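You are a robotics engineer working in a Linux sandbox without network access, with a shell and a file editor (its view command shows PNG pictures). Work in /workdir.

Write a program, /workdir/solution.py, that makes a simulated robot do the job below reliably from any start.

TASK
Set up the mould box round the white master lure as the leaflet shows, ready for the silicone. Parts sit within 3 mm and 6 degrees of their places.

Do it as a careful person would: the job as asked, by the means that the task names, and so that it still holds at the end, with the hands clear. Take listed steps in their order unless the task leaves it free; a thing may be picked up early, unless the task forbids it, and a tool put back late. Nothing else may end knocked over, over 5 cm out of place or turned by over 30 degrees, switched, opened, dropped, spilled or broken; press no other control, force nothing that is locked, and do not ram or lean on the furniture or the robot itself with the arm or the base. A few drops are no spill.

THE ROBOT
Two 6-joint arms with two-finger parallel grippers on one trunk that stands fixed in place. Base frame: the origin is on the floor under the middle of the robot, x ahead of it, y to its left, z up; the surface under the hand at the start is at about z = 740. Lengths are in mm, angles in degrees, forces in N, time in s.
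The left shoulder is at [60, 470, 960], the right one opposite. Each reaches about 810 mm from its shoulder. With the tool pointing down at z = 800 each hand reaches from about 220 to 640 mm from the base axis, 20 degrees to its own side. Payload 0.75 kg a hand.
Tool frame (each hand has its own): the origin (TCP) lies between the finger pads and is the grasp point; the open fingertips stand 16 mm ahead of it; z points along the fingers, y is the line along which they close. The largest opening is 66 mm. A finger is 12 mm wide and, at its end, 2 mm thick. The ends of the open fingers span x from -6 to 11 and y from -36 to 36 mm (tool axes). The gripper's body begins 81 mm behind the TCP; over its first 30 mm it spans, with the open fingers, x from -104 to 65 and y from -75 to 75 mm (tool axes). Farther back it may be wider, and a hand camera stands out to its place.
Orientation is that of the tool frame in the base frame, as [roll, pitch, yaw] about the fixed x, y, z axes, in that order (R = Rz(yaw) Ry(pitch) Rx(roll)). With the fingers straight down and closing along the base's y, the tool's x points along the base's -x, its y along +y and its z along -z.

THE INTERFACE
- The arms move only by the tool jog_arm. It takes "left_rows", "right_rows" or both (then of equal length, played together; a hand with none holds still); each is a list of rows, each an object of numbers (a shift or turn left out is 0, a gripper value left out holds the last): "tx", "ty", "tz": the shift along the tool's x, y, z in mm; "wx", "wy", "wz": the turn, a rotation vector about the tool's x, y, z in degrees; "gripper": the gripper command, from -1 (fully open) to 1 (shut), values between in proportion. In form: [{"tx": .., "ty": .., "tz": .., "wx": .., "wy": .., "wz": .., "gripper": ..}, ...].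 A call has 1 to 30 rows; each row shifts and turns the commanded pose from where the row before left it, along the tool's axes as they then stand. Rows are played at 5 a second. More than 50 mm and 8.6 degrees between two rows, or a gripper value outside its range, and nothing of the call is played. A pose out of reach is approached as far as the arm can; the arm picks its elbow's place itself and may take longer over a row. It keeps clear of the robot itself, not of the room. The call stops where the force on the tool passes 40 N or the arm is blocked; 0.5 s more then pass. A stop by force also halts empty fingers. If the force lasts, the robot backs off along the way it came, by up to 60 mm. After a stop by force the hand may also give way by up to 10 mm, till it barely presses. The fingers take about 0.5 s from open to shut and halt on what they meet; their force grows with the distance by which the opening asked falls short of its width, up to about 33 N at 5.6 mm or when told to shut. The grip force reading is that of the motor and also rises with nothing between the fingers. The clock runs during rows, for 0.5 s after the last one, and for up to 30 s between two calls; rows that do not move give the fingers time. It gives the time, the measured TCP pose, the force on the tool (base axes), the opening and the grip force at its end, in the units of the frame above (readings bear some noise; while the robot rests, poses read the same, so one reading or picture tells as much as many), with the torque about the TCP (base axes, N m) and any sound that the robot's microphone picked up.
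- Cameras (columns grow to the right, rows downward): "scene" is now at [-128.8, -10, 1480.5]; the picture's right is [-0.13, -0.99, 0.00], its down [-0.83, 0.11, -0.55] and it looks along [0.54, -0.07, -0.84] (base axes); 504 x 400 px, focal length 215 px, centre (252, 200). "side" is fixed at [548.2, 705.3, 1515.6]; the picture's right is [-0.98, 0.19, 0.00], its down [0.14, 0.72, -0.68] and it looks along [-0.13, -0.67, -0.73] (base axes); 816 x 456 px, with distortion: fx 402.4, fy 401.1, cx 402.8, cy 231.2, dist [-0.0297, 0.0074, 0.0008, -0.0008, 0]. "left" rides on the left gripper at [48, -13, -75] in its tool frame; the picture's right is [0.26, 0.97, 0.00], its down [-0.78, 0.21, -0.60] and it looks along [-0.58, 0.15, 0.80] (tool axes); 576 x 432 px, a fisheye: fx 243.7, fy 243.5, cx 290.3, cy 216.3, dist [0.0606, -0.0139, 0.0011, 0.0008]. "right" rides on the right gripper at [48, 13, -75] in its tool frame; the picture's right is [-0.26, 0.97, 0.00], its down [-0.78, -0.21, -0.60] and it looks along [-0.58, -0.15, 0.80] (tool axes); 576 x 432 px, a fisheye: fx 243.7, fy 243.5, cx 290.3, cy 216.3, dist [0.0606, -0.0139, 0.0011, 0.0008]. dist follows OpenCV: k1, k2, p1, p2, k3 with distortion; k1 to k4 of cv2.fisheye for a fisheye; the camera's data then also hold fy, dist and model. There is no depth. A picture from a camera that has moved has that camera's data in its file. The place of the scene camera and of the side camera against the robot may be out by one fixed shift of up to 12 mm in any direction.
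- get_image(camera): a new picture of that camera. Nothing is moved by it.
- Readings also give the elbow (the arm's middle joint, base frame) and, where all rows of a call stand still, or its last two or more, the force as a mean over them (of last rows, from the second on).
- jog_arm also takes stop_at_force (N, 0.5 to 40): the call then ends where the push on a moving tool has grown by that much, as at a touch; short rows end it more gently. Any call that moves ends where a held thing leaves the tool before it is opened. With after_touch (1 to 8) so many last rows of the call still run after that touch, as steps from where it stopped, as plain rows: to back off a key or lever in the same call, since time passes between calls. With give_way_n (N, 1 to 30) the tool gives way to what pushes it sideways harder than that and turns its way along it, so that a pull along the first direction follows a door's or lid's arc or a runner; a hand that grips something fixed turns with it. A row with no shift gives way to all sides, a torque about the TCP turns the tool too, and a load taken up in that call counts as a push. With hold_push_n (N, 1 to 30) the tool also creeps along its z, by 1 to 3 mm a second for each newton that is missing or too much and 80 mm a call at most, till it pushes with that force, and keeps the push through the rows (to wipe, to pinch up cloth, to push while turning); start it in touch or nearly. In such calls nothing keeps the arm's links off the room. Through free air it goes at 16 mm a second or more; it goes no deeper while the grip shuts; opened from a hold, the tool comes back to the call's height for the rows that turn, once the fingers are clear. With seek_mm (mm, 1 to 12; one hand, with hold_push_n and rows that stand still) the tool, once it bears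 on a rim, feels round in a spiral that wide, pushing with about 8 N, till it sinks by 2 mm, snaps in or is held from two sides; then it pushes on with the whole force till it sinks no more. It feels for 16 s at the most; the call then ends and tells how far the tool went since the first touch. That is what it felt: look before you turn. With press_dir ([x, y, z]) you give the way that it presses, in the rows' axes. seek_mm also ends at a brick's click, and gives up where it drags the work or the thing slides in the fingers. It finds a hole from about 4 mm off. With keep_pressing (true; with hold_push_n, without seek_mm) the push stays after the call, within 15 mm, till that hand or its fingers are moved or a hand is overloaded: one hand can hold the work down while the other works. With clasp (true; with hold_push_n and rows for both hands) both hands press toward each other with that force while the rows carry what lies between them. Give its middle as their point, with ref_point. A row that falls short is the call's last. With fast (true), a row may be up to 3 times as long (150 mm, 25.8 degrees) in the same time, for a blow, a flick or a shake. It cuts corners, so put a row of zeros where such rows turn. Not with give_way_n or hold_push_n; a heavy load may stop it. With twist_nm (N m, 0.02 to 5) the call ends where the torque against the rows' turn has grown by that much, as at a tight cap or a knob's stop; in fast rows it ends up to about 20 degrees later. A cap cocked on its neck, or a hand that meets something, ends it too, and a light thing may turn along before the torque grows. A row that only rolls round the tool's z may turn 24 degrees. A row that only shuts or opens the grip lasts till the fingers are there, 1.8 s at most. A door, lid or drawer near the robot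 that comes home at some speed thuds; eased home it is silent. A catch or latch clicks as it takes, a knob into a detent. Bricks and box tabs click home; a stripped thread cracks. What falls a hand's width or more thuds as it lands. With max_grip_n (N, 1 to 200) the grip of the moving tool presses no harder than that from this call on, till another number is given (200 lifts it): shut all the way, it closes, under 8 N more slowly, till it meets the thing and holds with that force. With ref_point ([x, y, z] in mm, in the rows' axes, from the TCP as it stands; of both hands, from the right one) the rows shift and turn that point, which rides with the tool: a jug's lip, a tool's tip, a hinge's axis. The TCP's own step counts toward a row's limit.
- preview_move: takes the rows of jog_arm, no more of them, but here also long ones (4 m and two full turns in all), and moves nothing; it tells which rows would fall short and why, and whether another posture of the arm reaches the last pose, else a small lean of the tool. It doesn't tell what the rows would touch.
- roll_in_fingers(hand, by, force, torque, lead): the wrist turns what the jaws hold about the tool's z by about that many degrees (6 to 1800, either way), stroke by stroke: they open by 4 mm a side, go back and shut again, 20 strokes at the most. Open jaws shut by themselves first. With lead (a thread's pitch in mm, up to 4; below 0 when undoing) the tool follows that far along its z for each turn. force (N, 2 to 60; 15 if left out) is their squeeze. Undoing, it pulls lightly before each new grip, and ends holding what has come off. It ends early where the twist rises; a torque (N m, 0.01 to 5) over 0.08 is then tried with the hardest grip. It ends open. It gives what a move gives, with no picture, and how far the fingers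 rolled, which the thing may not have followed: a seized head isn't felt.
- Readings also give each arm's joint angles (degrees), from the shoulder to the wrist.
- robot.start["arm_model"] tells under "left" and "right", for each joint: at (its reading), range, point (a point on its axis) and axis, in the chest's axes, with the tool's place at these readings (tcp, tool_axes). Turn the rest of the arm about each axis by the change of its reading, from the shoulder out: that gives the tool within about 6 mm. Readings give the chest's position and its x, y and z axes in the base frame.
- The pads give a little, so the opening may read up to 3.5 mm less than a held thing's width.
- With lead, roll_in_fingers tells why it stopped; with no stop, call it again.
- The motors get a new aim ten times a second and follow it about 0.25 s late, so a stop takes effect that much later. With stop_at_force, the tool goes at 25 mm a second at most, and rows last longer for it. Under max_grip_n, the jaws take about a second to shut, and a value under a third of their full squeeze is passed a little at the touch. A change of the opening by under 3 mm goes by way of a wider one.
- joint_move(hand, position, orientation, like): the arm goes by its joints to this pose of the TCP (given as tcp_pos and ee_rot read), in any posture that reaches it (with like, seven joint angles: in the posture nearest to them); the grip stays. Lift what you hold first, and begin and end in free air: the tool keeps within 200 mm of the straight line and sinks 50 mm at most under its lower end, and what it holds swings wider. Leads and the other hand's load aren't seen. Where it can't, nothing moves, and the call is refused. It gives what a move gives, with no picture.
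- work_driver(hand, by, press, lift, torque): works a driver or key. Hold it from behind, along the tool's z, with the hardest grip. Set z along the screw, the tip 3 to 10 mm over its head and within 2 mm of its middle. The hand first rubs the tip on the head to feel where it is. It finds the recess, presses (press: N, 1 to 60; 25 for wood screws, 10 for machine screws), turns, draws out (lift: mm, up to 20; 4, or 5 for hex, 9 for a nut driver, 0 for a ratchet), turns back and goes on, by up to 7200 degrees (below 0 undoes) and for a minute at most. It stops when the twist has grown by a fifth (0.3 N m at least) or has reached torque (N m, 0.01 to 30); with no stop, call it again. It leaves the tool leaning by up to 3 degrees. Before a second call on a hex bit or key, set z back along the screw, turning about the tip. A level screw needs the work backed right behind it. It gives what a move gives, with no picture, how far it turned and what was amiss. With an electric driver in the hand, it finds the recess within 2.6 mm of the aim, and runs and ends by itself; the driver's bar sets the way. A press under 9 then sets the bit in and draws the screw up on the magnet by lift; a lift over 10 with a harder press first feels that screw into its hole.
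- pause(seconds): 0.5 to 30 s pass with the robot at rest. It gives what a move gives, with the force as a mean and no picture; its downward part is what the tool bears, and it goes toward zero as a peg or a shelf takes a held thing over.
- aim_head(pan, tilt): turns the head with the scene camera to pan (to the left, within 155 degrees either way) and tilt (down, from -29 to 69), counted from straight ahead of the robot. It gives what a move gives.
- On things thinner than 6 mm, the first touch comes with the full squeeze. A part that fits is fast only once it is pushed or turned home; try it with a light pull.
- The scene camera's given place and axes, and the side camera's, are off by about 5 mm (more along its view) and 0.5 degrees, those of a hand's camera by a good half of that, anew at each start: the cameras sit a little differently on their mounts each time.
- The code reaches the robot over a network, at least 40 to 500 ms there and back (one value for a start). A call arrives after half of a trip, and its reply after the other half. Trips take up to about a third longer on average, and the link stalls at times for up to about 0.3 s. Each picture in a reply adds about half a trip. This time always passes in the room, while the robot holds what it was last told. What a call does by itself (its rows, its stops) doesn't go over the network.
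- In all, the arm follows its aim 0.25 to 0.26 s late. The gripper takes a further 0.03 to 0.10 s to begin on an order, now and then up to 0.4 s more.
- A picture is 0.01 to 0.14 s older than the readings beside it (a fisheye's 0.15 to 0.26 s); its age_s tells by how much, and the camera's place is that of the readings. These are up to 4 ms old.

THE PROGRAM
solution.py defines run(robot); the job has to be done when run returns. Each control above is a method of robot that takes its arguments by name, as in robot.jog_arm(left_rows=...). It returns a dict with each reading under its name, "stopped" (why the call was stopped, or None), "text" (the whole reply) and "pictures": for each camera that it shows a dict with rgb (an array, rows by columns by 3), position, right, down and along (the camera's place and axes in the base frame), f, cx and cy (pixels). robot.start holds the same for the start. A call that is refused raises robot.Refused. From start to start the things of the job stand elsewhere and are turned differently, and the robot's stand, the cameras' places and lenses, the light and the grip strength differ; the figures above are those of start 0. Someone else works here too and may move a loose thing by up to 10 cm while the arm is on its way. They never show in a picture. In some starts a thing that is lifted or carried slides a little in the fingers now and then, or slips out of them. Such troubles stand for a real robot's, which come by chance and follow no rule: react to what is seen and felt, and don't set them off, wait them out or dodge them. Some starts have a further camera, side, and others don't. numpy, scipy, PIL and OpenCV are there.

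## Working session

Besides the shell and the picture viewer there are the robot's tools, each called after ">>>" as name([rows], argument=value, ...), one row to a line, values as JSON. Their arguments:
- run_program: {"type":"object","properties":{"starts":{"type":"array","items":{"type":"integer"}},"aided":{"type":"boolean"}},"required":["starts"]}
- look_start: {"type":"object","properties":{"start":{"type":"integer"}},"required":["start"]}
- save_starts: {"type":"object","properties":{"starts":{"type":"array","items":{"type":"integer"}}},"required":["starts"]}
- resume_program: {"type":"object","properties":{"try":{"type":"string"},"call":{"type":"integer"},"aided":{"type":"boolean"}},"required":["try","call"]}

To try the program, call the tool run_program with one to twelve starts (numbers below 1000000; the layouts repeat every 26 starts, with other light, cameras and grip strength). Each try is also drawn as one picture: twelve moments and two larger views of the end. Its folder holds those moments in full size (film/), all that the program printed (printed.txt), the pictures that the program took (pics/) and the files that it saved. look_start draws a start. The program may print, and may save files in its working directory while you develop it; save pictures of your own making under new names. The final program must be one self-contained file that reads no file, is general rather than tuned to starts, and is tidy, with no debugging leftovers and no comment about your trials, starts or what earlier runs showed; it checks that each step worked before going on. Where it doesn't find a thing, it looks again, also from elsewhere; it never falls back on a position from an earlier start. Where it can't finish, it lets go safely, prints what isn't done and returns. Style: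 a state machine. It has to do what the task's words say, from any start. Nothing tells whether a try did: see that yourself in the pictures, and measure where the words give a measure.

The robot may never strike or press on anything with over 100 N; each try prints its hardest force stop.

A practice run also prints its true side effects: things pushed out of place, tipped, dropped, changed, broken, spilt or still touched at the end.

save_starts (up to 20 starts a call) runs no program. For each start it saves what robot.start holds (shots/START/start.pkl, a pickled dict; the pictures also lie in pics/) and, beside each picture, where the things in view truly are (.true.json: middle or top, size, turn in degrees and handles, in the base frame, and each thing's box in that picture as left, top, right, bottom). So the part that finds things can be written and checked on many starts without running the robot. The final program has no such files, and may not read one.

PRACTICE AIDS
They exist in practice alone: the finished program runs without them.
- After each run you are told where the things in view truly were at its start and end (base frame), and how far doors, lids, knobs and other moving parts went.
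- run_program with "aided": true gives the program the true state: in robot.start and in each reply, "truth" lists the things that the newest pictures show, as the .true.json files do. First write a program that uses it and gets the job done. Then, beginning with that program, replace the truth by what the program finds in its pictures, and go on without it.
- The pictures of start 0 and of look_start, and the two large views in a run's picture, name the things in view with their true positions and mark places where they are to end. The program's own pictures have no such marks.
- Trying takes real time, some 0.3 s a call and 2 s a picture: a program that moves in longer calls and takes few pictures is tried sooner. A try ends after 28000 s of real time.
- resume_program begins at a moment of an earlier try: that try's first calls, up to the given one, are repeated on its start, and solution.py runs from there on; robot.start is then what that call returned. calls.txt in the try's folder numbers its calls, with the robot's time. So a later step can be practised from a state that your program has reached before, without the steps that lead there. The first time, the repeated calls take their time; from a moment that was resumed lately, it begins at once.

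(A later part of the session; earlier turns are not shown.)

```bash
cd /workdir && cat parts/60_planner.py
```

```text
# ---------------------------------------------------------------- planning

CRUISE = 835.
EXTRA_LEG = 5.
# A part is kept so far in from the table's edge where it can be, so that it stays on the table if it falls.
SAFE_INSIDE = 110.
TAKING, LEAVING = (16, 10, 6), (10, 7, 4.5)


class Stop(collections.namedtuple('Stop', 'arm pose grip askew width opening')):
    """A part's pose with the grip on it and the step by which the open fingers are askew to that."""

    @property
    def tool(self):
        return self.pose @ self.grip @ at_tip(self.askew)


def drawn_back(arm, tools):
    """The two poses by which a hand leaves a meeting with the other: back along its fingers, then off to its own side."""
    back = tools @ shift(0, 0, -RISE)
    return back, shift(0, -80 * HANDS[arm.hand], 0) @ back


def awkwardness(arm, tools, slack=0.):
    q, room = arm.joints_for(tools), from_robot(tools)
    allowed = np.all([room > 3] + [np.abs(q - refused).max(-1) > 10 for refused in arm.refused], 0)
    return np.where(allowed, strain(q, slack) + 3 * ramp(-room, -20, -3), np.inf)


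def posture_costs(arm, kind, tools, widths, floor):
    """What speaks against each tool pose, apart from the things round it."""
    low = np.array([(x, s * y, z, r) for s in (1, -1) for x, y, z, r in (
        (-1.2, 2, 16, 0), (9, 2, 16, 0), (17.5, 30, -51, 10), (-27, 9, -57, 0))] + [(50, 0, -88, 18), (-88, 0, -108, 18)])
    lowest = (tools[..., 2, :3] @ low[:, :3].T + tools[..., 2, 3:] - low[:, 3]).min(-1)
    above = lowest - np.abs(tools[..., 2, 1]) * widths / 2 - floor
    lean = np.degrees(np.arccos(np.clip(-tools[..., 2, 2], -1, 1)))
    lifted = [shift(0, 0, kind.rise) @ tools @ at_tip(np.r_[0, 0, 0, 0, -pitch, 0]) for pitch in {0, kind.pitch}]
    awkward = np.max([awkwardness(arm, tools)] + [awkwardness(arm, over, 5) for over in lifted], 0)
    return np.where(above > -.6, awkward + (lean / 40) ** 2, np.inf)


def grazing_costs(arm, tools):
    """A camera that looks along the table tells badly how far off the seat is."""
    return 8 * ramp(tools[..., 2, :3] @ unit(TIP - arm.mount[:3, 3]), -.65, -.25)


def elbow_room(obstacles, arm, tool, width, margins):
    """The best opening with which to come down to, or go up from, a grip, and the cost of its tightness."""
    way = [shift(0, 0, z) @ tool for z in (0, 6, 14, 28, RISE)]
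    body = obstacles.from_body(arm.hand, way[::2])
    if body < 3:
        return width, np.inf
    closed, options = obstacles.from_fingers(way[:1], width), []
    for margin in margins:
        opening = min(FULLY_OPEN, width + margin)
        room = min(closed, obstacles.from_fingers(way, opening))
        options.append(((max(4 - room, 0) / 2.2) ** 2 + (margins[0] - margin) / 8 if room > -.7 else np.inf, opening))
        if room >= min(4, closed):
            break
    cost, opening = min(options)
    return opening, cost + (max(14 - body, 0) / 7) ** 2


class Station:
    """Poses at which a part may be taken or left, with the cost of each arm, symmetry and grip there."""

    def __init__(self, kind, poses, arms, obstacles, margins, held=None, skews=None, drop=0, extra=0):
        self.kind, self.poses, self.arms, self.obstacles, self.margins = kind, np.array(poses), arms, obstacles, margins
        self.lift = shift(0, 0, drop + kind.drop * (margins is LEAVING))
        self.grips, self.widths, self.grip_costs = (
            (kind.grips, kind.widths, kind.grip_costs) if held is None else (held.grip[None], np.array([held.width]), 0))
        self.skews = np.zeros((len(poses), 3)) if skews is None else np.array(skews)
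        holds = kind.symmetries[:, None] @ self.grips @ shift(TIP)
        self.costs = np.zeros((len(arms), len(poses), *holds.shape[:2]), np.float32)
        for some in (slice(first, first + 40) for first in range(0, len(poses), 40)):
            floors = (self.poses[some, 2, :3] @ kind.cloud.T + self.poses[some, 2, 3:]).min(1)[:, None, None]
            tips = self.lift @ self.poses[some, None, None] @ holds
            tips[..., :3, :3] = np.array([rot(w) for w in self.skews[some]])[:, None, None] @ tips[..., :3, :3]
            for a, arm in enumerate(arms):
                self.costs[a, some] = (posture_costs(arm, kind, tips @ shift(-TIP), self.widths, floors)
                                       + grazing_costs(arm, tips) * (margins is LEAVING))
        self.costs += (norm(self.skews, axis=1) / 7 + 3 * self.skews.any(1) + extra)[:, None, None]
        self.best, self.stops = self.costs.min(2), {}

    def stop(self, a, k, g):
        """The stop for these choices; None if it had yet to be checked for room, which may have changed its cost."""
        s = self.costs[a, k, :, g].argmin()
        if (a, k, s, g) in self.stops:
            return self.stops[a, k, s, g]
        T, skew = self.poses[k] @ self.kind.symmetries[s], np.radians(norm(self.skews[k]))
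        width = self.widths[g] / np.cos(skew) + 10 * np.tan(skew)
        askew = np.r_[0, 0, 0, self.skews[k] @ (T @ self.grips[g])[:3, :3]]
        stop = Stop(self.arms[a], T, self.grips[g], askew, self.widths[g], None)
        opening, cost = elbow_room(self.obstacles, stop.arm, self.lift @ stop.tool, width, self.margins)
        self.stops[a, k, s, g] = stop._replace(opening=opening)
        self.costs[a, k, s, g] += cost if opening > width + 3 else np.inf
        self.best[a, k, g] = self.costs[a, k, :, g].min()
        return None

    def cheapest(self):
        while self.best.size and np.isfinite(self.best.min()):
            found = self.stop(*np.unravel_index((self.best + self.grip_costs).argmin(), self.best.shape))
            if found:
                return found
        return None

    def options(self, arm):
        """The cost and the best stop for each grip that the arm can use here."""
        a, found = self.arms.index(arm), []
        for g, grip_cost in enumerate(self.grip_costs):
            stop = None
            while not stop and np.isfinite(self.best[a, :, g].min()):
                stop = self.stop(a, self.best[a, :, g].argmin(), g)
            found += [(self.best[a, :, g].min() + grip_cost, stop)] * bool(stop)
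        return found


def taking_station(scene, arms, part, but=()):
    kind, lying = part.kind, abs(part.pose[2, 2]) < .5
    skews = [Z * skew for skew in kind.skews if lying or kind.name != 'post' or abs(skew) < 20]
    length = part.pose[:3, np.ptp(kind.cloud, axis=0).argmax()]
    skews += [length * roll for roll in kind.rolls[1:] if abs(length[2]) < .7]
    station = Station(kind, [part.pose] * len(skews), arms, Obstacles(scene.things([part, *but])), TAKING, skews=skews)
    station.grip_costs = kind.grip_costs + sum(1.5 * kind.grips_like(grip) for grip in scene.failed_grips[kind][1:])
    return station


def edge_costs(scene, poses):
    return (np.maximum(SAFE_INSIDE - scene.from_edge(np.reshape(poses, (-1, 4, 4))[:, :3, 3]), 0) / 35) ** 2


def spot_station(scene, part, spots, arms, margins=TAKING[:2], **options):
    return Station(part.kind, spots, arms, Obstacles(scene.things([part])), margins, extra=edge_costs(scene, spots), **options)


def free_spots(scene, part, attitudes=None, count=1200):
    """Poses on bare, level ground: by default upright or resting as now, and lying for a peg that is on its head."""
    kind, ground, found = part.kind, Obstacles(scene.things([part])), []
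    now = kind.levelled(part.pose[:3, :3])
    for R in attitudes or [np.eye(3)] + [now] * int(now[2, 2] < .5) + [ry(90)] * int(now[2, 2] < -.5 and kind.name == 'peg'):
        cloud = kind.cloud @ R.T
        foot = np.vstack([cloud[:, :2] + 14 * unit(cloud[:, :2]), cloud[::3, :2], cloud[::3, :2] / 2, (0, 0)])
        xy = np.r_[RNG.uniform((260, -200), (600, 200), (3 * count, 2)), RNG.uniform((260, -520), (660, 460), (2 * count, 2))]
        spots = np.array([pose(rz(RNG.uniform(0, 360)), (x, y, 0)) for x, y in RNG.permutation(xy)])
        points = (foot @ spots[:, :2, :2].transpose(0, 2, 1) + spots[:, None, :2, 3]).reshape(-1, 2)
        floors = ground.floor(points).reshape(len(spots), -1)
        level = (np.ptp(floors, axis=1) < .5) & np.isin(floors[:, 0].round(), (TABLE, BOARD))
        for other in (other for other in scene.parts if other is not part):
            at = np.einsum('nij,ni->nj', spots[:, :2, :2], other.pose[:2, 3] - spots[:, :2, 3])
            level &= (np.abs(at) > np.abs(cloud[:, :2]).max(0) + 24).any(1)
        spots[:, 2, 3] = floors[:, 0] - cloud[:, 2].min()
        found += list(spots[level][:max(150, 2 * count * 105 // (len(kind.symmetries) * len(kind.grips)))] @ pose(R))
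    return found


def cheapest_chain(start, seat, spots=None):
    """The cost and the stops of the best way to the seat, by up to two spots where the part is set down between."""
    grip_costs = start.grip_costs
    while True:
        held, rested = [start.best.min(1) + grip_costs], []
        for _ in range(2 if spots and len(spots.poses) else 0):
            rested.append((held[-1][:, None] + spots.best).min((0, 2)) + EXTRA_LEG)
            held.append((rested[-1][:, None] + spots.best).min(1) + grip_costs)
        totals = np.array(held) + seat.best.min(1)
        if not np.isfinite(totals.min()):
            return np.inf, []
        legs, a, g = np.unravel_index(totals.argmin(), totals.shape)
        chain = [(seat, a, seat.best[a, :, g].argmin(), g)]
        for leg in reversed(range(legs)):
            k = (rested[leg] + spots.best[a, :, g]).argmin()
            chain.append((spots, a, k, g))
            a, g = np.unravel_index((held[leg] + spots.best[:, k]).argmin(), held[leg].shape)
            chain.append((spots, a, k, g))
        chain.append((start, a, start.best[a, :, g].argmin(), g))
        stops = [station.stop(a, k, g) for station, a, k, g in reversed(chain)]
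        if all(stops):
            return totals.min(), stops


def pairing_costs(kind, gives, takes):
    """The cost of each grip of one hand with each symmetry and grip of the other; infinite where the hands would meet."""
    def balls(stops, symmetries):
        sets = [(stop.grip, hand_balls(stop.width + 12)) for _, stop in stops]
        return np.array([[apply(S @ grip, b[:, :3]) for grip, b in sets] for S in symmetries], np.float32)

    radii, theirs = hand_balls(0)[:, 3], balls(takes, kind.symmetries)
    room = np.array([(cdist(theirs.reshape(-1, 3), own) - radii).min(1).reshape(theirs.shape[:3]) - radii
                     for own in balls(gives, [np.eye(4)])[0]]).min(3)
    costs = np.array([cost for cost, _ in gives])[:, None, None] + [cost for cost, _ in takes]
    return np.where(room > 3, costs + 2 * ramp(-room, -20, -3), np.inf)


def passing_room(grips):
    """How far each hand's body stays from the other hand while it comes or goes along its fingers."""
    ways = {arm: [grip @ shift(0, 0, -back) for back in (RISE / 3, RISE * 2 / 3, RISE)] for arm, grip in grips.items()}
    return min(Obstacles([(HAND_BODY, grips[other]), *finger_poses(grips[other], 20)]).from_body(arm.hand, ways[arm])
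               for arm, other in itertools.permutations(grips))


def meeting_poses(grips, count=300):
    """Poses in the air for a part with the left and the right hand on it, each wrist toward its own side."""
    left, right = (apply(grip, (0, 0, -WRIST_TO_TCP)) for grip in grips)
    across = unit(left - right)
    up = unit(np.cross(np.cross(across, left + right), across))
    R = Rotation.from_rotvec(RNG.normal(size=(count, 3)) * (20, 25, 25), degrees=True).as_matrix()
    poses = np.tile(np.eye(4), (count, 1, 1))
    poses[:, :3, :3] = R @ np.array([np.cross(across, up), across, up])
    poses[:, :3, 3] = RNG.uniform((330, -100, 860), (500, 100, 980), (count, 3))
    return poses


def plan_hand_over(scene, part, gives, taker, seat):
    """How the part is best passed to the other hand: the cost, the giver's choice, and both hands' stops in the air."""
    kind, giver = part.kind, gives[0][1].arm
    takes = seat.options(taker)
    if not takes and seat.options(giver):
        relays = [(cost, Stop(taker, None, grip, None, width, None))
                  for cost, grip, width in zip(kind.grip_costs, kind.grips, kind.widths)]
        ways_back = pairing_costs(kind, relays, seat.options(giver)).min((1, 2))
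        takes = [(cost + EXTRA_LEG, stop) for cost, (_, stop) in zip(ways_back, relays)]
    best, obstacles = (np.inf, None, None, None), Obstacles(scene.things([part]))
    costs = pairing_costs(kind, gives, takes) if takes else np.zeros(0)
    for flat in np.argsort(costs, axis=None)[:1500]:
        i, s, j = np.unravel_index(flat, costs.shape)
        if not costs[i, s, j] < best[0] - 1:
            break
        give, take, S = gives[i][1], takes[j][1], kind.symmetries[s]
        grips = {giver: give.grip, taker: S @ take.grip}
        if passing_room(grips) < 6:
            continue
        poses = meeting_poses([grips[arm] for arm in seat.arms])
        awkward = sum(awkwardness(arm, tools) / 3 for arm, grip in grips.items()
                      for tools in (poses @ grip, *drawn_back(arm, poses @ grip)))
        awkward[(poses[:, 2, :3] @ kind.cloud.T).min(1) + poses[:, 2, 3] < CRUISE] = np.inf
        T, cost = poses[awkward.argmin()], costs[i, s, j] + awkward.min()
        if cost < best[0] and min(obstacles.from_body(arm.hand, [T @ grip]) for arm, grip in grips.items()) > 20:
            best = cost, give, *(Stop(arm, at, stop.grip, np.zeros(6), stop.width, min(FULLY_OPEN, stop.width + 14))
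                                 for arm, at, stop in ((giver, T, give), (taker, T @ S, take)))
    return best


Errand = collections.namedtuple('Errand', 'part place take spot passed')


def plan_detour(scene, arms, part, place, start, seat, limit):
    """A way for a part that no hand takes straight to its seat at less than the limit: by the table or from hand to hand."""
    if not part.kind.wall:
        stops = cheapest_chain(start, seat, spot_station(scene, part, free_spots(scene, part), arms))[1]
        if stops:
            return Errand(part, place, stops[0], stops[1].pose if len(stops) > 2 else None, False)
    ways = [plan_hand_over(scene, part, start.options(giver), taker, seat)
            for giver, taker in (arms, arms[::-1]) if start.options(giver)]
    cost, take, _, _ = min(ways, key=lambda way: way[0], default=(np.inf,) * 4)
    return Errand(part, place, take, None, True) if cost + EXTRA_LEG < limit else None


def plan(scene, arms, parts, places):
    """Shares out the parts among the places; gives the errand to do first."""
    starts = [taking_station(scene, arms, part) for part in parts]
    around = Obstacles(scene.things(parts if len(parts) == 1 else ()))
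    seats = [Station(place.kind, scene.seats(place), arms, around, LEAVING) for place in places]
    chains = [[cheapest_chain(start, seat) for seat in seats] for start in starts]
    costs = np.array([[min(cost, 2 * EXTRA_LEG + 4) for cost, _ in row] for row in chains])
    for i, j in sorted(zip(*linear_sum_assignment(costs)), key=lambda pair: -costs[pair]):
        cost, stops = chains[i][j]
        errand = cost > EXTRA_LEG + 1 and plan_detour(scene, arms, parts[i], places[j], starts[i], seats[j], cost)
        if errand or stops:
            return errand or Errand(parts[i], places[j], stops[0], None, False)
    return None


def plan_clearing(scene, arms, part):
    """A loose neighbour that keeps the hands from a part, with the errand that takes it well out of the way."""
    loose = sorted((other for other in scene.parts if not other.place),
                   key=lambda other: norm(other.pose[:3, 3] - part.pose[:3, 3]))
    for other in loose[1:4] * (not taking_station(scene, arms, part).cheapest()):
        if taking_station(scene, arms, part, [other]).cheapest():
            busy = np.array([thing.pose[:3, 3] for thing in scene.parts])
            spots = sorted(free_spots(scene, other), key=lambda T: -norm(busy - T[:3, 3], axis=1).min())
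            start = taking_station(scene, arms, other)
            stops = cheapest_chain(start, spot_station(scene, other, spots[:len(spots) // 3], arms))[1]
            if stops:
                return Errand(other, None, stops[0], stops[1].pose, False)
    return None


def carried_points(arm):
    tips = [TIP + (x, y, 0) for x in (-5, 5) for y in (-35, 35)]
    return np.vstack([tips, apply(arm.hold, arm.part.kind.cloud)]) if arm.part else np.array(tips)


def raised(arm, q, height):
    """The posture straight above q in which all that the hand carries is at least so high."""
    T = arm.tool_at(q)
    lift = height - apply(T, carried_points(arm))[:, 2].min()
    if lift < 3:
        return q
    q = arm.joints_for(shift(0, 0, lift) @ T)
    stretch = max(24 - q[2], 0)
    return np.clip(q + stretch * np.array([0, -.5, 1, 0, -.5, 0]), (-170, -90, 0, -170, 14, -172), (170, 90, 160, 170, 112, 172))


def way_room(obstacles, arm, postures):
    """The least distance from anything that the hand keeps on its way through the postures."""
    tools = [arm.tool_at(a + (b - a) * share) for a, b in zip(postures, postures[1:])
             for share in np.linspace(0, 1, 2 + int(np.abs(b - a).max() / 2.5))]
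    carried = obstacles.distance(np.vstack([apply(T, carried_points(arm)) for T in tools])).min()
    return min(carried, obstacles.from_fingers(tools, arm.opening), obstacles.from_body(arm.hand, tools),
               from_robot(np.array(tools)).min() + 18)


def way_up(scene, things, arm):
    """The tool poses that lift a gripped part: straight up or, near the table's edge, slanting in where there is room."""
    tool, obstacles = arm.tool, Obstacles(things)
    shifts = np.insert(np.vstack([(0, 0), *(circle(radius, count=12) for radius in (30, 60, 90))]), 2, RISE, 1)
    costs = edge_costs(scene, [shift(by) @ tool @ arm.hold for by in shifts]) + norm(shifts[:, :2], axis=1) / 200
    for by, clear in itertools.product(shifts[costs.argsort()[:(costs < costs[0]).sum()]], (12, 25)):
        way = np.array([shift(0, 0, clear) @ tool, shift(by) @ tool])
        if np.isfinite(awkwardness(arm, way, 5)).all() and way_room(obstacles, arm, arm.joints_for(way)) > 8:
            return way
    return [shift(0, 0, RISE) @ tool]


def route(things, arm, goal):
    """Joint waypoints that lead over all the things to the goal."""
    obstacles, ways = Obstacles(things), []
    ends = min(way_room(obstacles, arm, [q, q]) for q in (arm.joints, goal))
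    far = norm(arm.tool_at(goal)[:3, 3] - arm.tool[:3, 3]) > 40 or np.abs(goal - arm.joints).max() > 12
    for detour, height in itertools.product((0, .5, 1), (0, CRUISE, CRUISE + 40, CRUISE + 90)[int(far):]):
        first, last = raised(arm, arm.joints, height), raised(arm, goal, height)
        between = (first + last) / 2
        middle = raised(arm, between * (1 - detour) + detour * np.r_[between[0], arm.home[1:3], between[3:]], height)
        way = [first, *[middle] * (detour > 0), last, last, goal]
        room = way_room(obstacles, arm, [arm.joints] + way)
        crossing = way_room(obstacles, arm, way[:-1])
        if room > min(8, ends - 1.5) and crossing > (18 if far else min(8, ends - 1.5)):
            return way
        ways.append((min(room + 8, crossing), way))
    room, way = max(ways, key=lambda option: option[0])
    if room < 4:
        raise Setback('there is no clear way for the arm')
    return way


def viewpoint(scene, arms, points, distances, but=(), eye=None, count=3000):
    """The arm and tool pose that show the most of the points, from the nearest or else from the given eye."""
    options = []
    for arm in arms:
        leans = Rotation.from_rotvec(RNG.normal(size=(count, 3)) * (20, 20, 0), degrees=True)
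        tools = np.tile(np.eye(4), (count, 1, 1))
        tools[:, :3, :3] = (leans * Rotation.from_rotvec(RNG.uniform(-180, 180, (count, 1)) * Z, degrees=True)).as_matrix() @ DOWN
        ahead = np.c_[np.full(count, 30), np.zeros(count), RNG.uniform(*distances, count) - 75]
        aimed = RNG.choice(points, count) - np.einsum('nij,nj->ni', tools[:, :3, :3], ahead)
        tools[:, :3, 3] = aimed if eye is None else eye - tools[:, :3, :3] @ arm.mount[:3, 3]
        costs = awkwardness(arm, tools)
        options += [(arm, tools[i], costs[i]) for i in np.flatnonzero(costs < 2)[:120]]

    def gain(option, blockers=()):
        arm, tool, cost = option
        view = arm.imagine(tool)
        near = np.minimum(1.2 * distances[0] / norm(points - view.eye, axis=1), 1) ** 2
        return (view.sees(points, blockers, 2) * near).sum() / (1 + .15 * cost)

    obstacles = Obstacles(scene.things())
    clear = (o for o in sorted(options, key=gain, reverse=True)
             if min(obstacles.from_fingers([o[1]], FULLY_OPEN), obstacles.from_body(o[0].hand, [o[1]])) > 20)
    best = max(itertools.islice(clear, 12), key=lambda o: gain(o, scene.things(but)), default=None)
    return best and best[:2]
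```

```bash
cd /workdir && cat parts/40_scene.py parts/50_arm.py
```

```text
# ---------------------------------------------------------------- kinds of part and how they are gripped

RISE = 45.
Pinch = collections.namedtuple('Pinch', 'at facings width cost tilts', defaults=[55])


class Kind:
    """A kind of part.

    rims: the heights over its seat at which it passes an edge; pinches: where and how it may be gripped;
    skews, rolls: the angles by which the fingers may be askew to it, about the vertical and about its length;
    drop: the height from which it may be left to settle; pitch: the angle at which it is fed in, one corner first;
    blind: the cost of a grip that shows the camera no end of it; swing: the angle by which it readily turns between the fingers;
    margins: how much better a picture has to fit it slid, and turned, in the fingers for that to be believed.
    """

    def __init__(self, name, shape, rims, symmetries, pinches, skews=(), rolls=(),
                 drop=0, pitch=0, blind=0, swing=1.5, margins=(.13, .2)):
        self.name, self.shape, self.rims, self.wall = name, shape, rims, 'wall' in name
        self.drop, self.pitch, self.swing, self.margins = drop, pitch, swing, margins
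        self.skews, self.rolls = ([0] + [sign * a for a in angles for sign in (1, -1)] for angles in (skews, rolls))
        self.rise = max(RISE, rims[0] + 14)
        self.symmetries = np.array([pose(R) for R in symmetries])
        self.faces = np.r_[np.eye(3), -np.eye(3)] if len(shape.skin) else shape.solids[0].planes[:, :3]
        cloud = np.vstack([shape.corners, shape.creases[::2, :3], shape.skin[::20, :3]])
        chosen = [0]
        while len(chosen) < 60:
            chosen.append(norm(cloud[:, None] - cloud[chosen], axis=2).min(1).argmax())
        self.cloud = cloud[chosen]
        choices = [(pinch, facing, tilt) for pinch in pinches for facing in pinch.facings
                   for tilt in range(-pinch.tilts, pinch.tilts + 1, 5)]
        self.grips = np.array([pose(facing @ ry(tilt) @ DOWN, pinch.at) @ shift(-TIP) for pinch, facing, tilt in choices])
        self.widths = np.array([pinch.width for pinch, _, _ in choices])
        sights = np.array([apply(inv(grip), self.cloud) for grip in self.grips]) - CAMERA_AT
        aside = np.degrees(np.arctan2(sights[..., 0], sights[..., 2])).max(1)
        self.grip_costs = np.array([pinch.cost for pinch, _, _ in choices]) + blind * ramp(aside, 4, 14)

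    def grips_like(self, grip):
        return np.array([norm(gap(grip @ shift(TIP), other @ shift(TIP)) * (1, 1, 1, .4, .4, .4)) < 6 for other in self.grips])

    def levelled(self, R):
        """The attitude nearest to R in which the part rests on level ground."""
        return turn_onto(min(self.faces @ R.T, key=lambda face: face[2]), -Z) @ R


def turns(count):
    return [rz(360 * i / count) for i in range(count)]


def wall_pinches(along_top, lying):
    """Grips on a wall's top edge, and across its face for when it lies flat."""
    return ([Pinch((x, 0, z), turns(1), 4.6, abs(x) / 60 + (z - 10) / 10) for x in along_top for z in (10, 15)]
            + [Pinch((x, y, 0), [rx(90) @ R for R in turns(2)], 50, 6 - y, tilts)
               for x in lying for y, tilts in ((1.5, 10), (0, 35))])


ACROSS, ALONG, SKEWS = turns(2), turns(4)[1::2], (15, 30, 45)
BELLY_UP = [R @ ry(2) @ rx(180) @ ry(-2) for R in ACROSS]
KINDS = {kind.name: kind for kind in (
    Kind('bed', BED, [RECESS_DEPTH], turns(1), [Pinch((x, 0, -1), ACROSS, 58, abs(x) / 15) for x in (0, 15, -15, 35, -35)],
         rolls=(5, 10), drop=3),
    Kind('lure', LURE, [7], turns(1),
         [Pinch((x, y, z), facings, width, abs(x + 18) / 12) for z, facings in ((-4, ACROSS), (4, BELLY_UP))
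          for x, y, width in ((-12, 0, 36), (-25, 0, 37), (4, -.5, 34), (-50, -1.5, 30))], skews=SKEWS, drop=6, blind=1),
    Kind('wedge', WEDGE, [POCKET_DEPTH], turns(1), [Pinch((2, 0, 0), ACROSS, 17, 0), Pinch((0, 0, 0), ALONG, 28, 0)],
         skews=SKEWS[:2], drop=.5, margins=(.24, .26)),
    Kind('peg', PEG, [HOLE_DEPTH], turns(24),
         [Pinch((x, 0, z), turns(1), 8.3, abs(x) / 4 + (z - 2) / 2, 75) for x, z in ((0, 2), (1.5, 2), (-1.5, 2), (0, 5))]
         + [Pinch((0, 0, -2), [rx(180)], 8.3, 1)]),
    Kind('post', POST, [SOCKET_DEPTH + BED_RISE, SOCKET_DEPTH], turns(4) + [R @ rx(180) for R in turns(4)],
         [Pinch((0, 0, z), turns(1), 19.7, cost, 90) for z, cost in ((13, 0), (19, .3), (3, .8))]
         + [Pinch((0, 0, 0), [rx(90)], 62, 6, 90)], skews=SKEWS, rolls=SKEWS, swing=5),
    Kind('long wall', LONG_WALL, [62 - SOCKET_DEPTH, BED_RISE], turns(2),
         wall_pinches((-75, -60, -45, -20, 0, 20, 45), (0, 35, -35)),
         skews=SKEWS[:1], rolls=(4, 8), pitch=3.8, blind=3, margins=(.13, .05)),
    Kind('short wall', SHORT_WALL, [62 - SOCKET_DEPTH, BED_RISE], turns(2),
         wall_pinches((0, 8, -8, 16, -16), (0, 14, -14)), skews=SKEWS[:1], pitch=12))}


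class Part:
    """A part with its pose, the fixture that it moves with, the place that it has been put in, and whether it has tumbled."""

    def __init__(self, kind, T, on=None, tumbled=False):
        self.kind, self.pose, self.on, self.place, self.tumbled = KINDS[kind], T, on, None, tumbled or T[2, 2] < .5


class Place:
    """Where a part belongs, in the frame of the plate or of the bed."""

    def __init__(self, kind, on, at, yaws=(0,)):
        self.kind, self.on, self.poses, self.part = KINDS[kind], on, [pose(rz(yaw), at) for yaw in yaws], None

    def outward(self, base):
        return unit(base[:3, :2] @ self.poses[0][:2, 3])


def places_in_order():
    """The leaflet's steps after the plate, each a list of places."""
    return [[Place('bed', 'plate', (0, 0, PLATE_TOP - RECESS_DEPTH + 8), (0, 180))],
            [Place('lure', 'bed', (-9.5, 2, BED_TOP + LURE_RISE))],
            [Place('wedge', 'bed', (83.9, 0, BED_TOP - POCKET_DEPTH + 9.5))],
            [Place('peg', 'bed', (x, y, BED_TOP - HOLE_DEPTH + 10.5)) for x, y in HOLES],
            [Place('post', 'plate', (x, y, PLATE_TOP - SOCKET_DEPTH + 31)) for x, y in SOCKETS],
            [Place('long wall', 'plate', (0, y, PLATE_TOP + 25)) for y in (32, -32)],
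            [Place('short wall', 'plate', (x, 0, PLATE_TOP + 25), (90,)) for x in (103, -103)]]


# ---------------------------------------------------------------- the table and what is in the way on it

def finger_cloud():
    points = np.vstack([polyhedron(solid.points, 5 if i == 0 else 12)[:, :3] for i, solid in enumerate(FINGERS[1].solids)])
    return np.vstack([FINGERS[1].solids[0].points, points[np.unique((points / 5).round(), axis=0, return_index=True)[1]]])


FINGER_CLOUD = finger_cloud()
HAND_BALLS = np.array([(x, y, -96, 16) for x in (-16, 16) for y in np.linspace(-62, 62, 7)]
                      + [(x, y, z, 18) for x, z in ((-88, -108), (-74, -122)) for y in (-8, 8)]
                      + [(-45, 0, -122, 24), (0, 0, -130, 42), (0, 0, -170, 42), (0, 0, -205, 46)], float)
FINGER_BALLS = np.array([(4, 1, 12, 6), (3.5, 2.5, 3, 8), (2.5, 5, -9, 10.5),
                         (1, 9, -24, 15), (0, 14, -42, 21), (0, 18, -64, 25)])
GUARD_BALLS = np.array([(0, 0, -40, 72), (-90, 0, -125, 38), (0, 0, -200, 46)], float)
LEAFLET_HALF, LEAFLET_LENGTH, LEAFLET_LEAN = 208., 290., 25.
LEAFLET = Shape([Solid([(x, y, z) for y in (-LEAFLET_HALF, LEAFLET_HALF)
                        for x, _, z in (0 * X, 220 * X, ry(LEAFLET_LEAN) @ Z * LEAFLET_LENGTH)])],
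                [apply_to_creases(pose(ry(LEAFLET_LEAN - 90)),
                                  rim(rectangle(LEAFLET_LENGTH / 2, LEAFLET_HALF, (LEAFLET_LENGTH / 2, 0)), 0, Z, 6))])
TABLE_WIDTH, TABLE_CORNER = 1200., 180.
TABLE_OUTLINE = np.array([(0, 0), (560, 0), (560, TABLE_WIDTH),
                          *circle(TABLE_CORNER, (TABLE_CORNER, TABLE_WIDTH - TABLE_CORNER), 24)[6:13]])
ROOM = Shape([Solid([(x * (1 + (x == 560)), y, z) for x, y in TABLE_OUTLINE for z in (-60, 0)]),
              block((-600, 1200), (-100, 0), (-60, 900))],
             [edge[None] for edge in rim(TABLE_OUTLINE, 0, Z, 8) if edge[0] < 559])
ROBOT = Shape([block((-600, 135), (-700, 700), (0, 865))])


def from_robot(tools):
    """How far the hand stays outside the zone that the robot keeps free round its own stand."""
    x, _, z = np.moveaxis(tools[..., :3, :3] @ GUARD_BALLS[:, :3].T + tools[..., :3, 3:], -2, 0)
    return (np.hypot(np.maximum(x - 160, 0), np.maximum(z - 850, 0)) - GUARD_BALLS[:, 3]).min(-1)


def hand_balls(opening):
    """Middles and radii of balls that take in either hand, in its tool frame."""
    half = np.vstack([FINGER_BALLS + (0, opening / 2, 0, 0), (50, 13, -88, 18)])
    return np.vstack([HAND_BALLS, half, half * (1, -1, 1, 1)])


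class Scene:
    """What is known to stand where."""

    def __init__(self):
        self.fixtures = {'robot': (ROBOT, np.eye(4))}
        self.parts, self.dropped, self.failed_grips = [], set(), collections.defaultdict(list)
        self.steps = places_in_order()

    @property
    def places(self):
        return sum(self.steps, [])

    def next_places(self):
        """The empty places of the first step that is not done."""
        return next(filter(None, ([place for place in places if not place.part] for places in self.steps)), [])

    def parts_of(self, kind):
        return [part for part in self.parts if part.kind is kind]

    def pose_of(self, fixture):
        return self.fixtures[fixture][1]

    def move(self, fixture, T):
        """Takes a fixture to a new pose, with the parts on it."""
        shape, old = self.fixtures[fixture]
        self.fixtures[fixture] = shape, T
        for part in self.parts:
            if part.on == fixture:
                part.pose = T @ inv(old) @ part.pose

    def from_edge(self, points):
        """How far the points are from the table's open edges, inward."""
        sides = ROOM.solids[0].planes
        sides = sides[(np.abs(sides[:, 2]) < .5) & (sides[:, 1] > -.5)] @ inv(self.pose_of('room'))
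        return -(points @ sides[:, :3].T + sides[:, 3]).max(-1)

    def base_of(self, place):
        return self.pose_of('plate') if place.on == 'plate' else self.parts_of(KINDS['bed'])[0].pose

    def seats(self, place):
        return [self.base_of(place) @ T for T in place.poses]

    def assembly(self):
        """The plate and the upper edges of what is seated in it, as one shape, and the parts that went into that."""
        parts = [part for part in self.parts if part.place and part.place.on == 'plate']
        solids, creases = list(PLATE.solids), [PLATE.creases]
        for part in parts:
            T = inv(self.pose_of('plate')) @ part.pose
            edges = apply_to_creases(T, part.kind.shape.creases)
            solids += [Solid(apply(T, solid.points)) for solid in part.kind.shape.solids]
            creases.append(edges[edges[:, 2] > edges[:, 2].max() - 1])
        return Shape(solids, creases), parts

    def things(self, but=()):
        """Shape and pose of everything, leaving out the named fixtures and the given parts."""
        return ([thing for name, thing in self.fixtures.items() if name not in but]
                + [(part.kind.shape, part.pose) for part in self.parts if part not in but])


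class Obstacles:
    """Convex solids in the base frame, for quick distances."""

    def __init__(self, things):
        solids = [(solid, T, shape.berth) for shape, T in things for solid in shape.solids]
        self.planes = [solid.planes @ inv(T) - (0, 0, 0, berth) for solid, T, berth in solids]
        corners = [np.vstack([apply(T, solid.points) + side * berth for side in (1, -1)]) for solid, T, berth in solids]
        self.low, self.high = np.array([c.min(0) for c in corners]), np.array([c.max(0) for c in corners])

    def distance(self, points, within=25.):
        """Each point's distance from the nearest solid, up to a limit."""
        found = np.full(len(points), within)
        for i in np.flatnonzero(((points.min(0) - within < self.high) & (points.max(0) + within > self.low)).all(1)):
            outside = np.maximum(self.low[i] - points, points - self.high[i]).max(1)
            near = outside < found
            if near.any():
                d = (points[near] @ self.planes[i][:, :3].T + self.planes[i][:, 3]).max(1)
                found[near] = np.minimum(found[near], np.maximum(d, outside[near]))
        return found

    def floor(self, points):
        """The height of the highest surface at each point's x and y."""
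        found = np.zeros(len(points))
        for planes, low, high in zip(self.planes, self.low, self.high):
            inside = np.flatnonzero(((points[:, :2] > low[:2]) & (points[:, :2] < high[:2])).all(1))
            if len(inside):
                up = planes[:, 2] > -1e-3
                rise = np.where(up, np.maximum(planes[:, 2], 1e-3), planes[:, 2])
                z = -(points[inside, :2] @ planes[:, :2].T + planes[:, 3]) / rise
                top = z[:, up].min(1)
                found[inside] = np.maximum(found[inside], top * (top > z[:, ~up].max(1)))
        return found

    def from_fingers(self, tools, opening):
        points = np.vstack([(FINGER_CLOUD + (0, opening / 2, 0)) * (1, side, 1) for side in (1, -1)])
        return self.distance(np.vstack([apply(T, points) for T in tools])).min()

    def from_body(self, hand, tools):
        balls = np.vstack([HAND_BALLS, (50, 13 * HANDS[hand], -88, 18)])
        return (self.distance(np.vstack([apply(T, balls[:, :3]) for T in tools]), 70) - np.tile(balls[:, 3], len(tools))).min()


# ---------------------------------------------------------------- one arm

ROW_KEYS = ('tx', 'ty', 'tz', 'wx', 'wy', 'wz')
SAG, SAG_PER_LOAD = np.array([0, .1, .27, 0, 0, 0]), np.array([0, .18, 0, 0, 0, 0])
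FRICTION, FRICTION_PER_LOAD = np.array([.17, .3, .33, .18, .14, .15]), np.array([0, .13, 0, 0, 0, 0])
BACK_OFF = np.array([.25, .45, .5, .4, .4, .4])
HIGHEST_AIMS, LEAST_ELBOW = np.array([180, 69.8, 180, 180, 180, 180]), 15
FULLY_OPEN, FULL_FORCE = 66., 200


class Setback(Exception):
    """A step did not go as it should."""


def grip_command(opening):
    return float(np.clip(1 - 2 * opening / FULLY_OPEN, -1, 1))


def within_reach(q):
    return q[1] < HIGHEST_AIMS[1] + .8 and q[2] > LEAST_ELBOW


def tool_jacobian(hand, q, point):
    """How a point riding on the tool (mm) and the tool's turn (degrees) follow the joints."""
    _, axes, points = links(hand, q)
    return np.vstack([np.radians(np.cross(axes, point - points)).T, axes.T])


class Arm:
    """An arm with its calibration, its hand camera and the allowance for its joints' friction."""

    def __init__(self, robot, hand):
        self.robot, self.hand = robot, hand
        self.errors = np.zeros(15)
        self.read(robot.start)
        self.aim, self.sense, self.refused = self.joints.copy(), np.zeros(6), []
        self.sag, self.friction = SAG.copy(), FRICTION.copy()
        self.lens = View(robot.start['pictures'][hand])
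        tool = forward(hand, self.joints)
        self.told_mount = pose(tool[:3, :3].T @ self.lens.pose[:3, :3], CAMERA_AT * (1, HANDS[hand], 1))
        self.told_shift = self.lens.eye - (tool @ self.told_mount)[:3, 3]
        self.home = inverse(hand, pose(ry(5) @ DOWN, (300, -470 * HANDS[hand], 960)))
        self.mount, self.tint = self.told_mount.copy(), np.zeros(3)
        self.part, self.width, self.hold, self.gripped, self.sounded = None, 0., None, None, False

    def read(self, reply):
        """Joint angles that agree best with both the joint and the pose readings."""
        hand = self.hand
        q = np.delete(np.array(reply[hand + '_joint angles'], float), 2)
        T, told = forward(hand, q), Rotation.from_euler('xyz', reply[hand + '_ee_rot'], degrees=True).as_matrix()
        miss = np.r_[reply[hand + '_tcp_pos'] - T[:3, 3], rotvec(told @ T[:3, :3].T)]
        J = tool_jacobian(hand, q, T[:3, 3])
        self.joints = q + np.linalg.solve(J.T @ J + np.eye(6), J.T @ miss)
        self.opening, self.reply = reply[hand + '_opening'], reply

    def ends(self, errors):
        """The errors of the shoulder's place and of the tool's, as poses before and after the joints."""
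        base = shift(shoulder(self.hand))
        return base @ step(errors[6:12]) @ inv(base), shift(errors[12:])

    def tool_at(self, q, errors=None):
        errors = self.errors if errors is None else errors
        before, after = self.ends(errors)
        return before @ forward(self.hand, q + errors[:6]) @ after

    def joints_for(self, T):
        before, after = self.ends(self.errors)
        return inverse(self.hand, inv(before) @ T @ inv(after)) - self.errors[:6]

    @property
    def tool(self):
        return self.tool_at(self.joints)

    @property
    def holding(self):
        return bool(self.part) and self.opening > max(self.width - 8, 1.5)

    @property
    def sight(self):
        """The direction from the camera to the held part, in the tool's axes."""
        return unit(self.hold[:3, 3] - self.mount[:3, 3])

    def things(self):
        """Shape and pose of the hand and of what it holds."""
        tool = self.tool
        held = [(self.part.kind.shape, tool @ self.hold)] if self.part else []
        return [(HAND_BODY, tool), *finger_poses(tool, self.opening), *held]

    def look(self):
        view = View(self.robot.get_image(camera=self.hand)['pictures'][self.hand])
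        q = inverse(self.hand, shift(-self.told_shift) @ view.pose @ inv(self.told_mount))
        self.joints = self.joints if np.abs(q - self.joints).max() > 3 else q
        view.arm, view.joints, view.opening = self, self.joints, self.opening
        return self.place_view(view)

    def place_view(self, view):
        view.mount, view.pose = self.mount, self.tool_at(view.joints) @ self.mount
        return view

    def imagine(self, tool):
        """A view that tells what the camera would take in with the open hand at that pose."""
        view = copy.copy(self.lens)
        view.arm, view.opening, view.mount, view.pose = self, FULLY_OPEN, self.mount, tool @ self.mount
        return view

    def play(self, aims, opening=None, **options):
        """Leads the joints' aims through the list; returns False if the robot broke the move off."""
        rows, q = [], self.aim
        for goal in np.minimum(aims, HIGHEST_AIMS):
            for count in itertools.count(1):
                tools = [forward(self.hand, q + (goal - q) * i / count) for i in range(count + 1)]
                steps = np.array([gap(a, b) for a, b in zip(tools, tools[1:])])
                if max(norm(steps[:, :3], axis=1).max() / 40, norm(steps[:, 3:], axis=1).max() / 8,
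                       np.abs(goal - q).max() / count / 9) < 1:
                    break
            rows += [dict(zip(ROW_KEYS, s.round(6).tolist())) for s in steps]
            q = goal
        if opening is not None:
            rows[0]['gripper'] = grip_command(opening)
        for first in range(0, len(rows), 30):
            reply = self.robot.jog_arm(**{self.hand + '_rows': rows[first:first + 30]}, **options)
            self.read(reply)
            if reply['stopped'] or 'short by' in reply['text']:
                self.aim, self.sense = self.joints.copy(), np.zeros(6)
                self.refused += [q] * (not reply['stopped'])
                return False
        self.aim = q
        return True

    def lag(self, q, sense):
        """How far the joints come to rest from their aims after moving in the given senses."""
        load = gravity_load(self.hand, q)[1]
        return self.sag + SAG_PER_LOAD * load - sense * (self.friction + FRICTION_PER_LOAD * load)

    def learn(self, miss):
        """Moves down teach the sag of all joints, moves up the shoulder's friction."""
        miss = np.clip(miss, -.8, .8)
        lesson = miss * (.25 + .6 * miss ** 2 / (miss ** 2 + .12))
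        if self.sense[1] < 0:
            lesson = lesson * np.eye(6)[1] / 2
            self.friction = np.clip(self.friction + lesson, FRICTION - .7, FRICTION + .7)
        self.sag = np.clip(self.sag + lesson, SAG - 1.2, SAG + 1.2)

    def follow(self, waypoints, rest=1, free=True, **options):
        """Takes the joints themselves through the waypoints, aiming past each by its friction."""
        if not within_reach(waypoints[-1]):
            raise Setback('the place is out of reach')
        q, sense, aims = self.joints, self.sense, []
        moving = np.abs(np.array(waypoints) - q).max(0) > .07
        for goal in waypoints:
            turned = np.where(np.abs(goal - q) > .02, np.sign(goal - q), sense) * moving
            if np.abs(self.lag(q, turned) - self.lag(q, sense)).max() > .5:
                aims.append(q - self.lag(q, turned * .85))
            aims.append(goal - self.lag(goal, turned))
            q, sense = goal, turned
        done = self.play(aims + aims[-1:] * rest, **options)
        if done:
            self.sense = sense
            self.learn(free * moving * (aims[-1] < HIGHEST_AIMS) * (self.joints - q))
        return done

    def poise(self, tool, **options):
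        """Comes to rest at a pose with each joint last turning as it will on the way down from there."""
        goal = self.joints_for(tool)
        back = goal - np.where(self.joints_for(shift(0, 0, -5) @ tool) - goal < -.02, -1, 1) * BACK_OFF
        return self.follow([back, back, goal], **options)

    def slide(self, tool, **options):
        """Takes the tool straight to a pose."""
        start = self.tool
        way = gap(start, tool)
        count = 1 + int(max(norm(way[:3]) / 12, norm(way[3:]) / 6))
        return self.follow([self.joints_for(start @ step(way * (i + 1) / count)) for i in range(count)], **options)

    def grip(self, opening, force=FULL_FORCE):
        if abs(opening - self.opening) > 1.5:
            self.play([self.aim] * 3, opening, max_grip_n=force)

    def settle(self, q):
        """Goes by the joints to a posture, after which the aim is known again."""
        T = forward(self.hand, q)
        self.read(self.robot.joint_move(hand=self.hand, position=T[:3, 3].tolist(), like=np.insert(q, 2, 0).tolist(),
                                        orientation=Rotation.from_matrix(T[:3, :3]).as_euler('xyz', degrees=True).tolist()))
        self.aim, self.sense = q.copy(), np.zeros(6)
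```

```bash
cd /workdir && ls runs | tail -12 && ls runs/027_start228 runs/027_start228/film && tail -20 runs/027_start228/printed.txt; nproc; free -g
```

```text
026_start220
026_start221
026_start222
026_start223
027_start224
027_start225
027_start226
027_start227
027_start228
027_start229
027_start230
027_start231
runs/027_start228:
calls.txt
film
film.png
pics
printed.txt
solution.py

runs/027_start228/film:
00_0s.png
01_24s.png
02_71s.png
03_146s.png
04_204s.png
05_252s.png
06_355s.png
07_452s.png
08_622s.png
09_768s.png
10_998s.png
11_1070s.png
2
               total        used        free      shared  buff/cache   available
Mem:               3           0           3           0           0           3
Swap:              0           0           0
```

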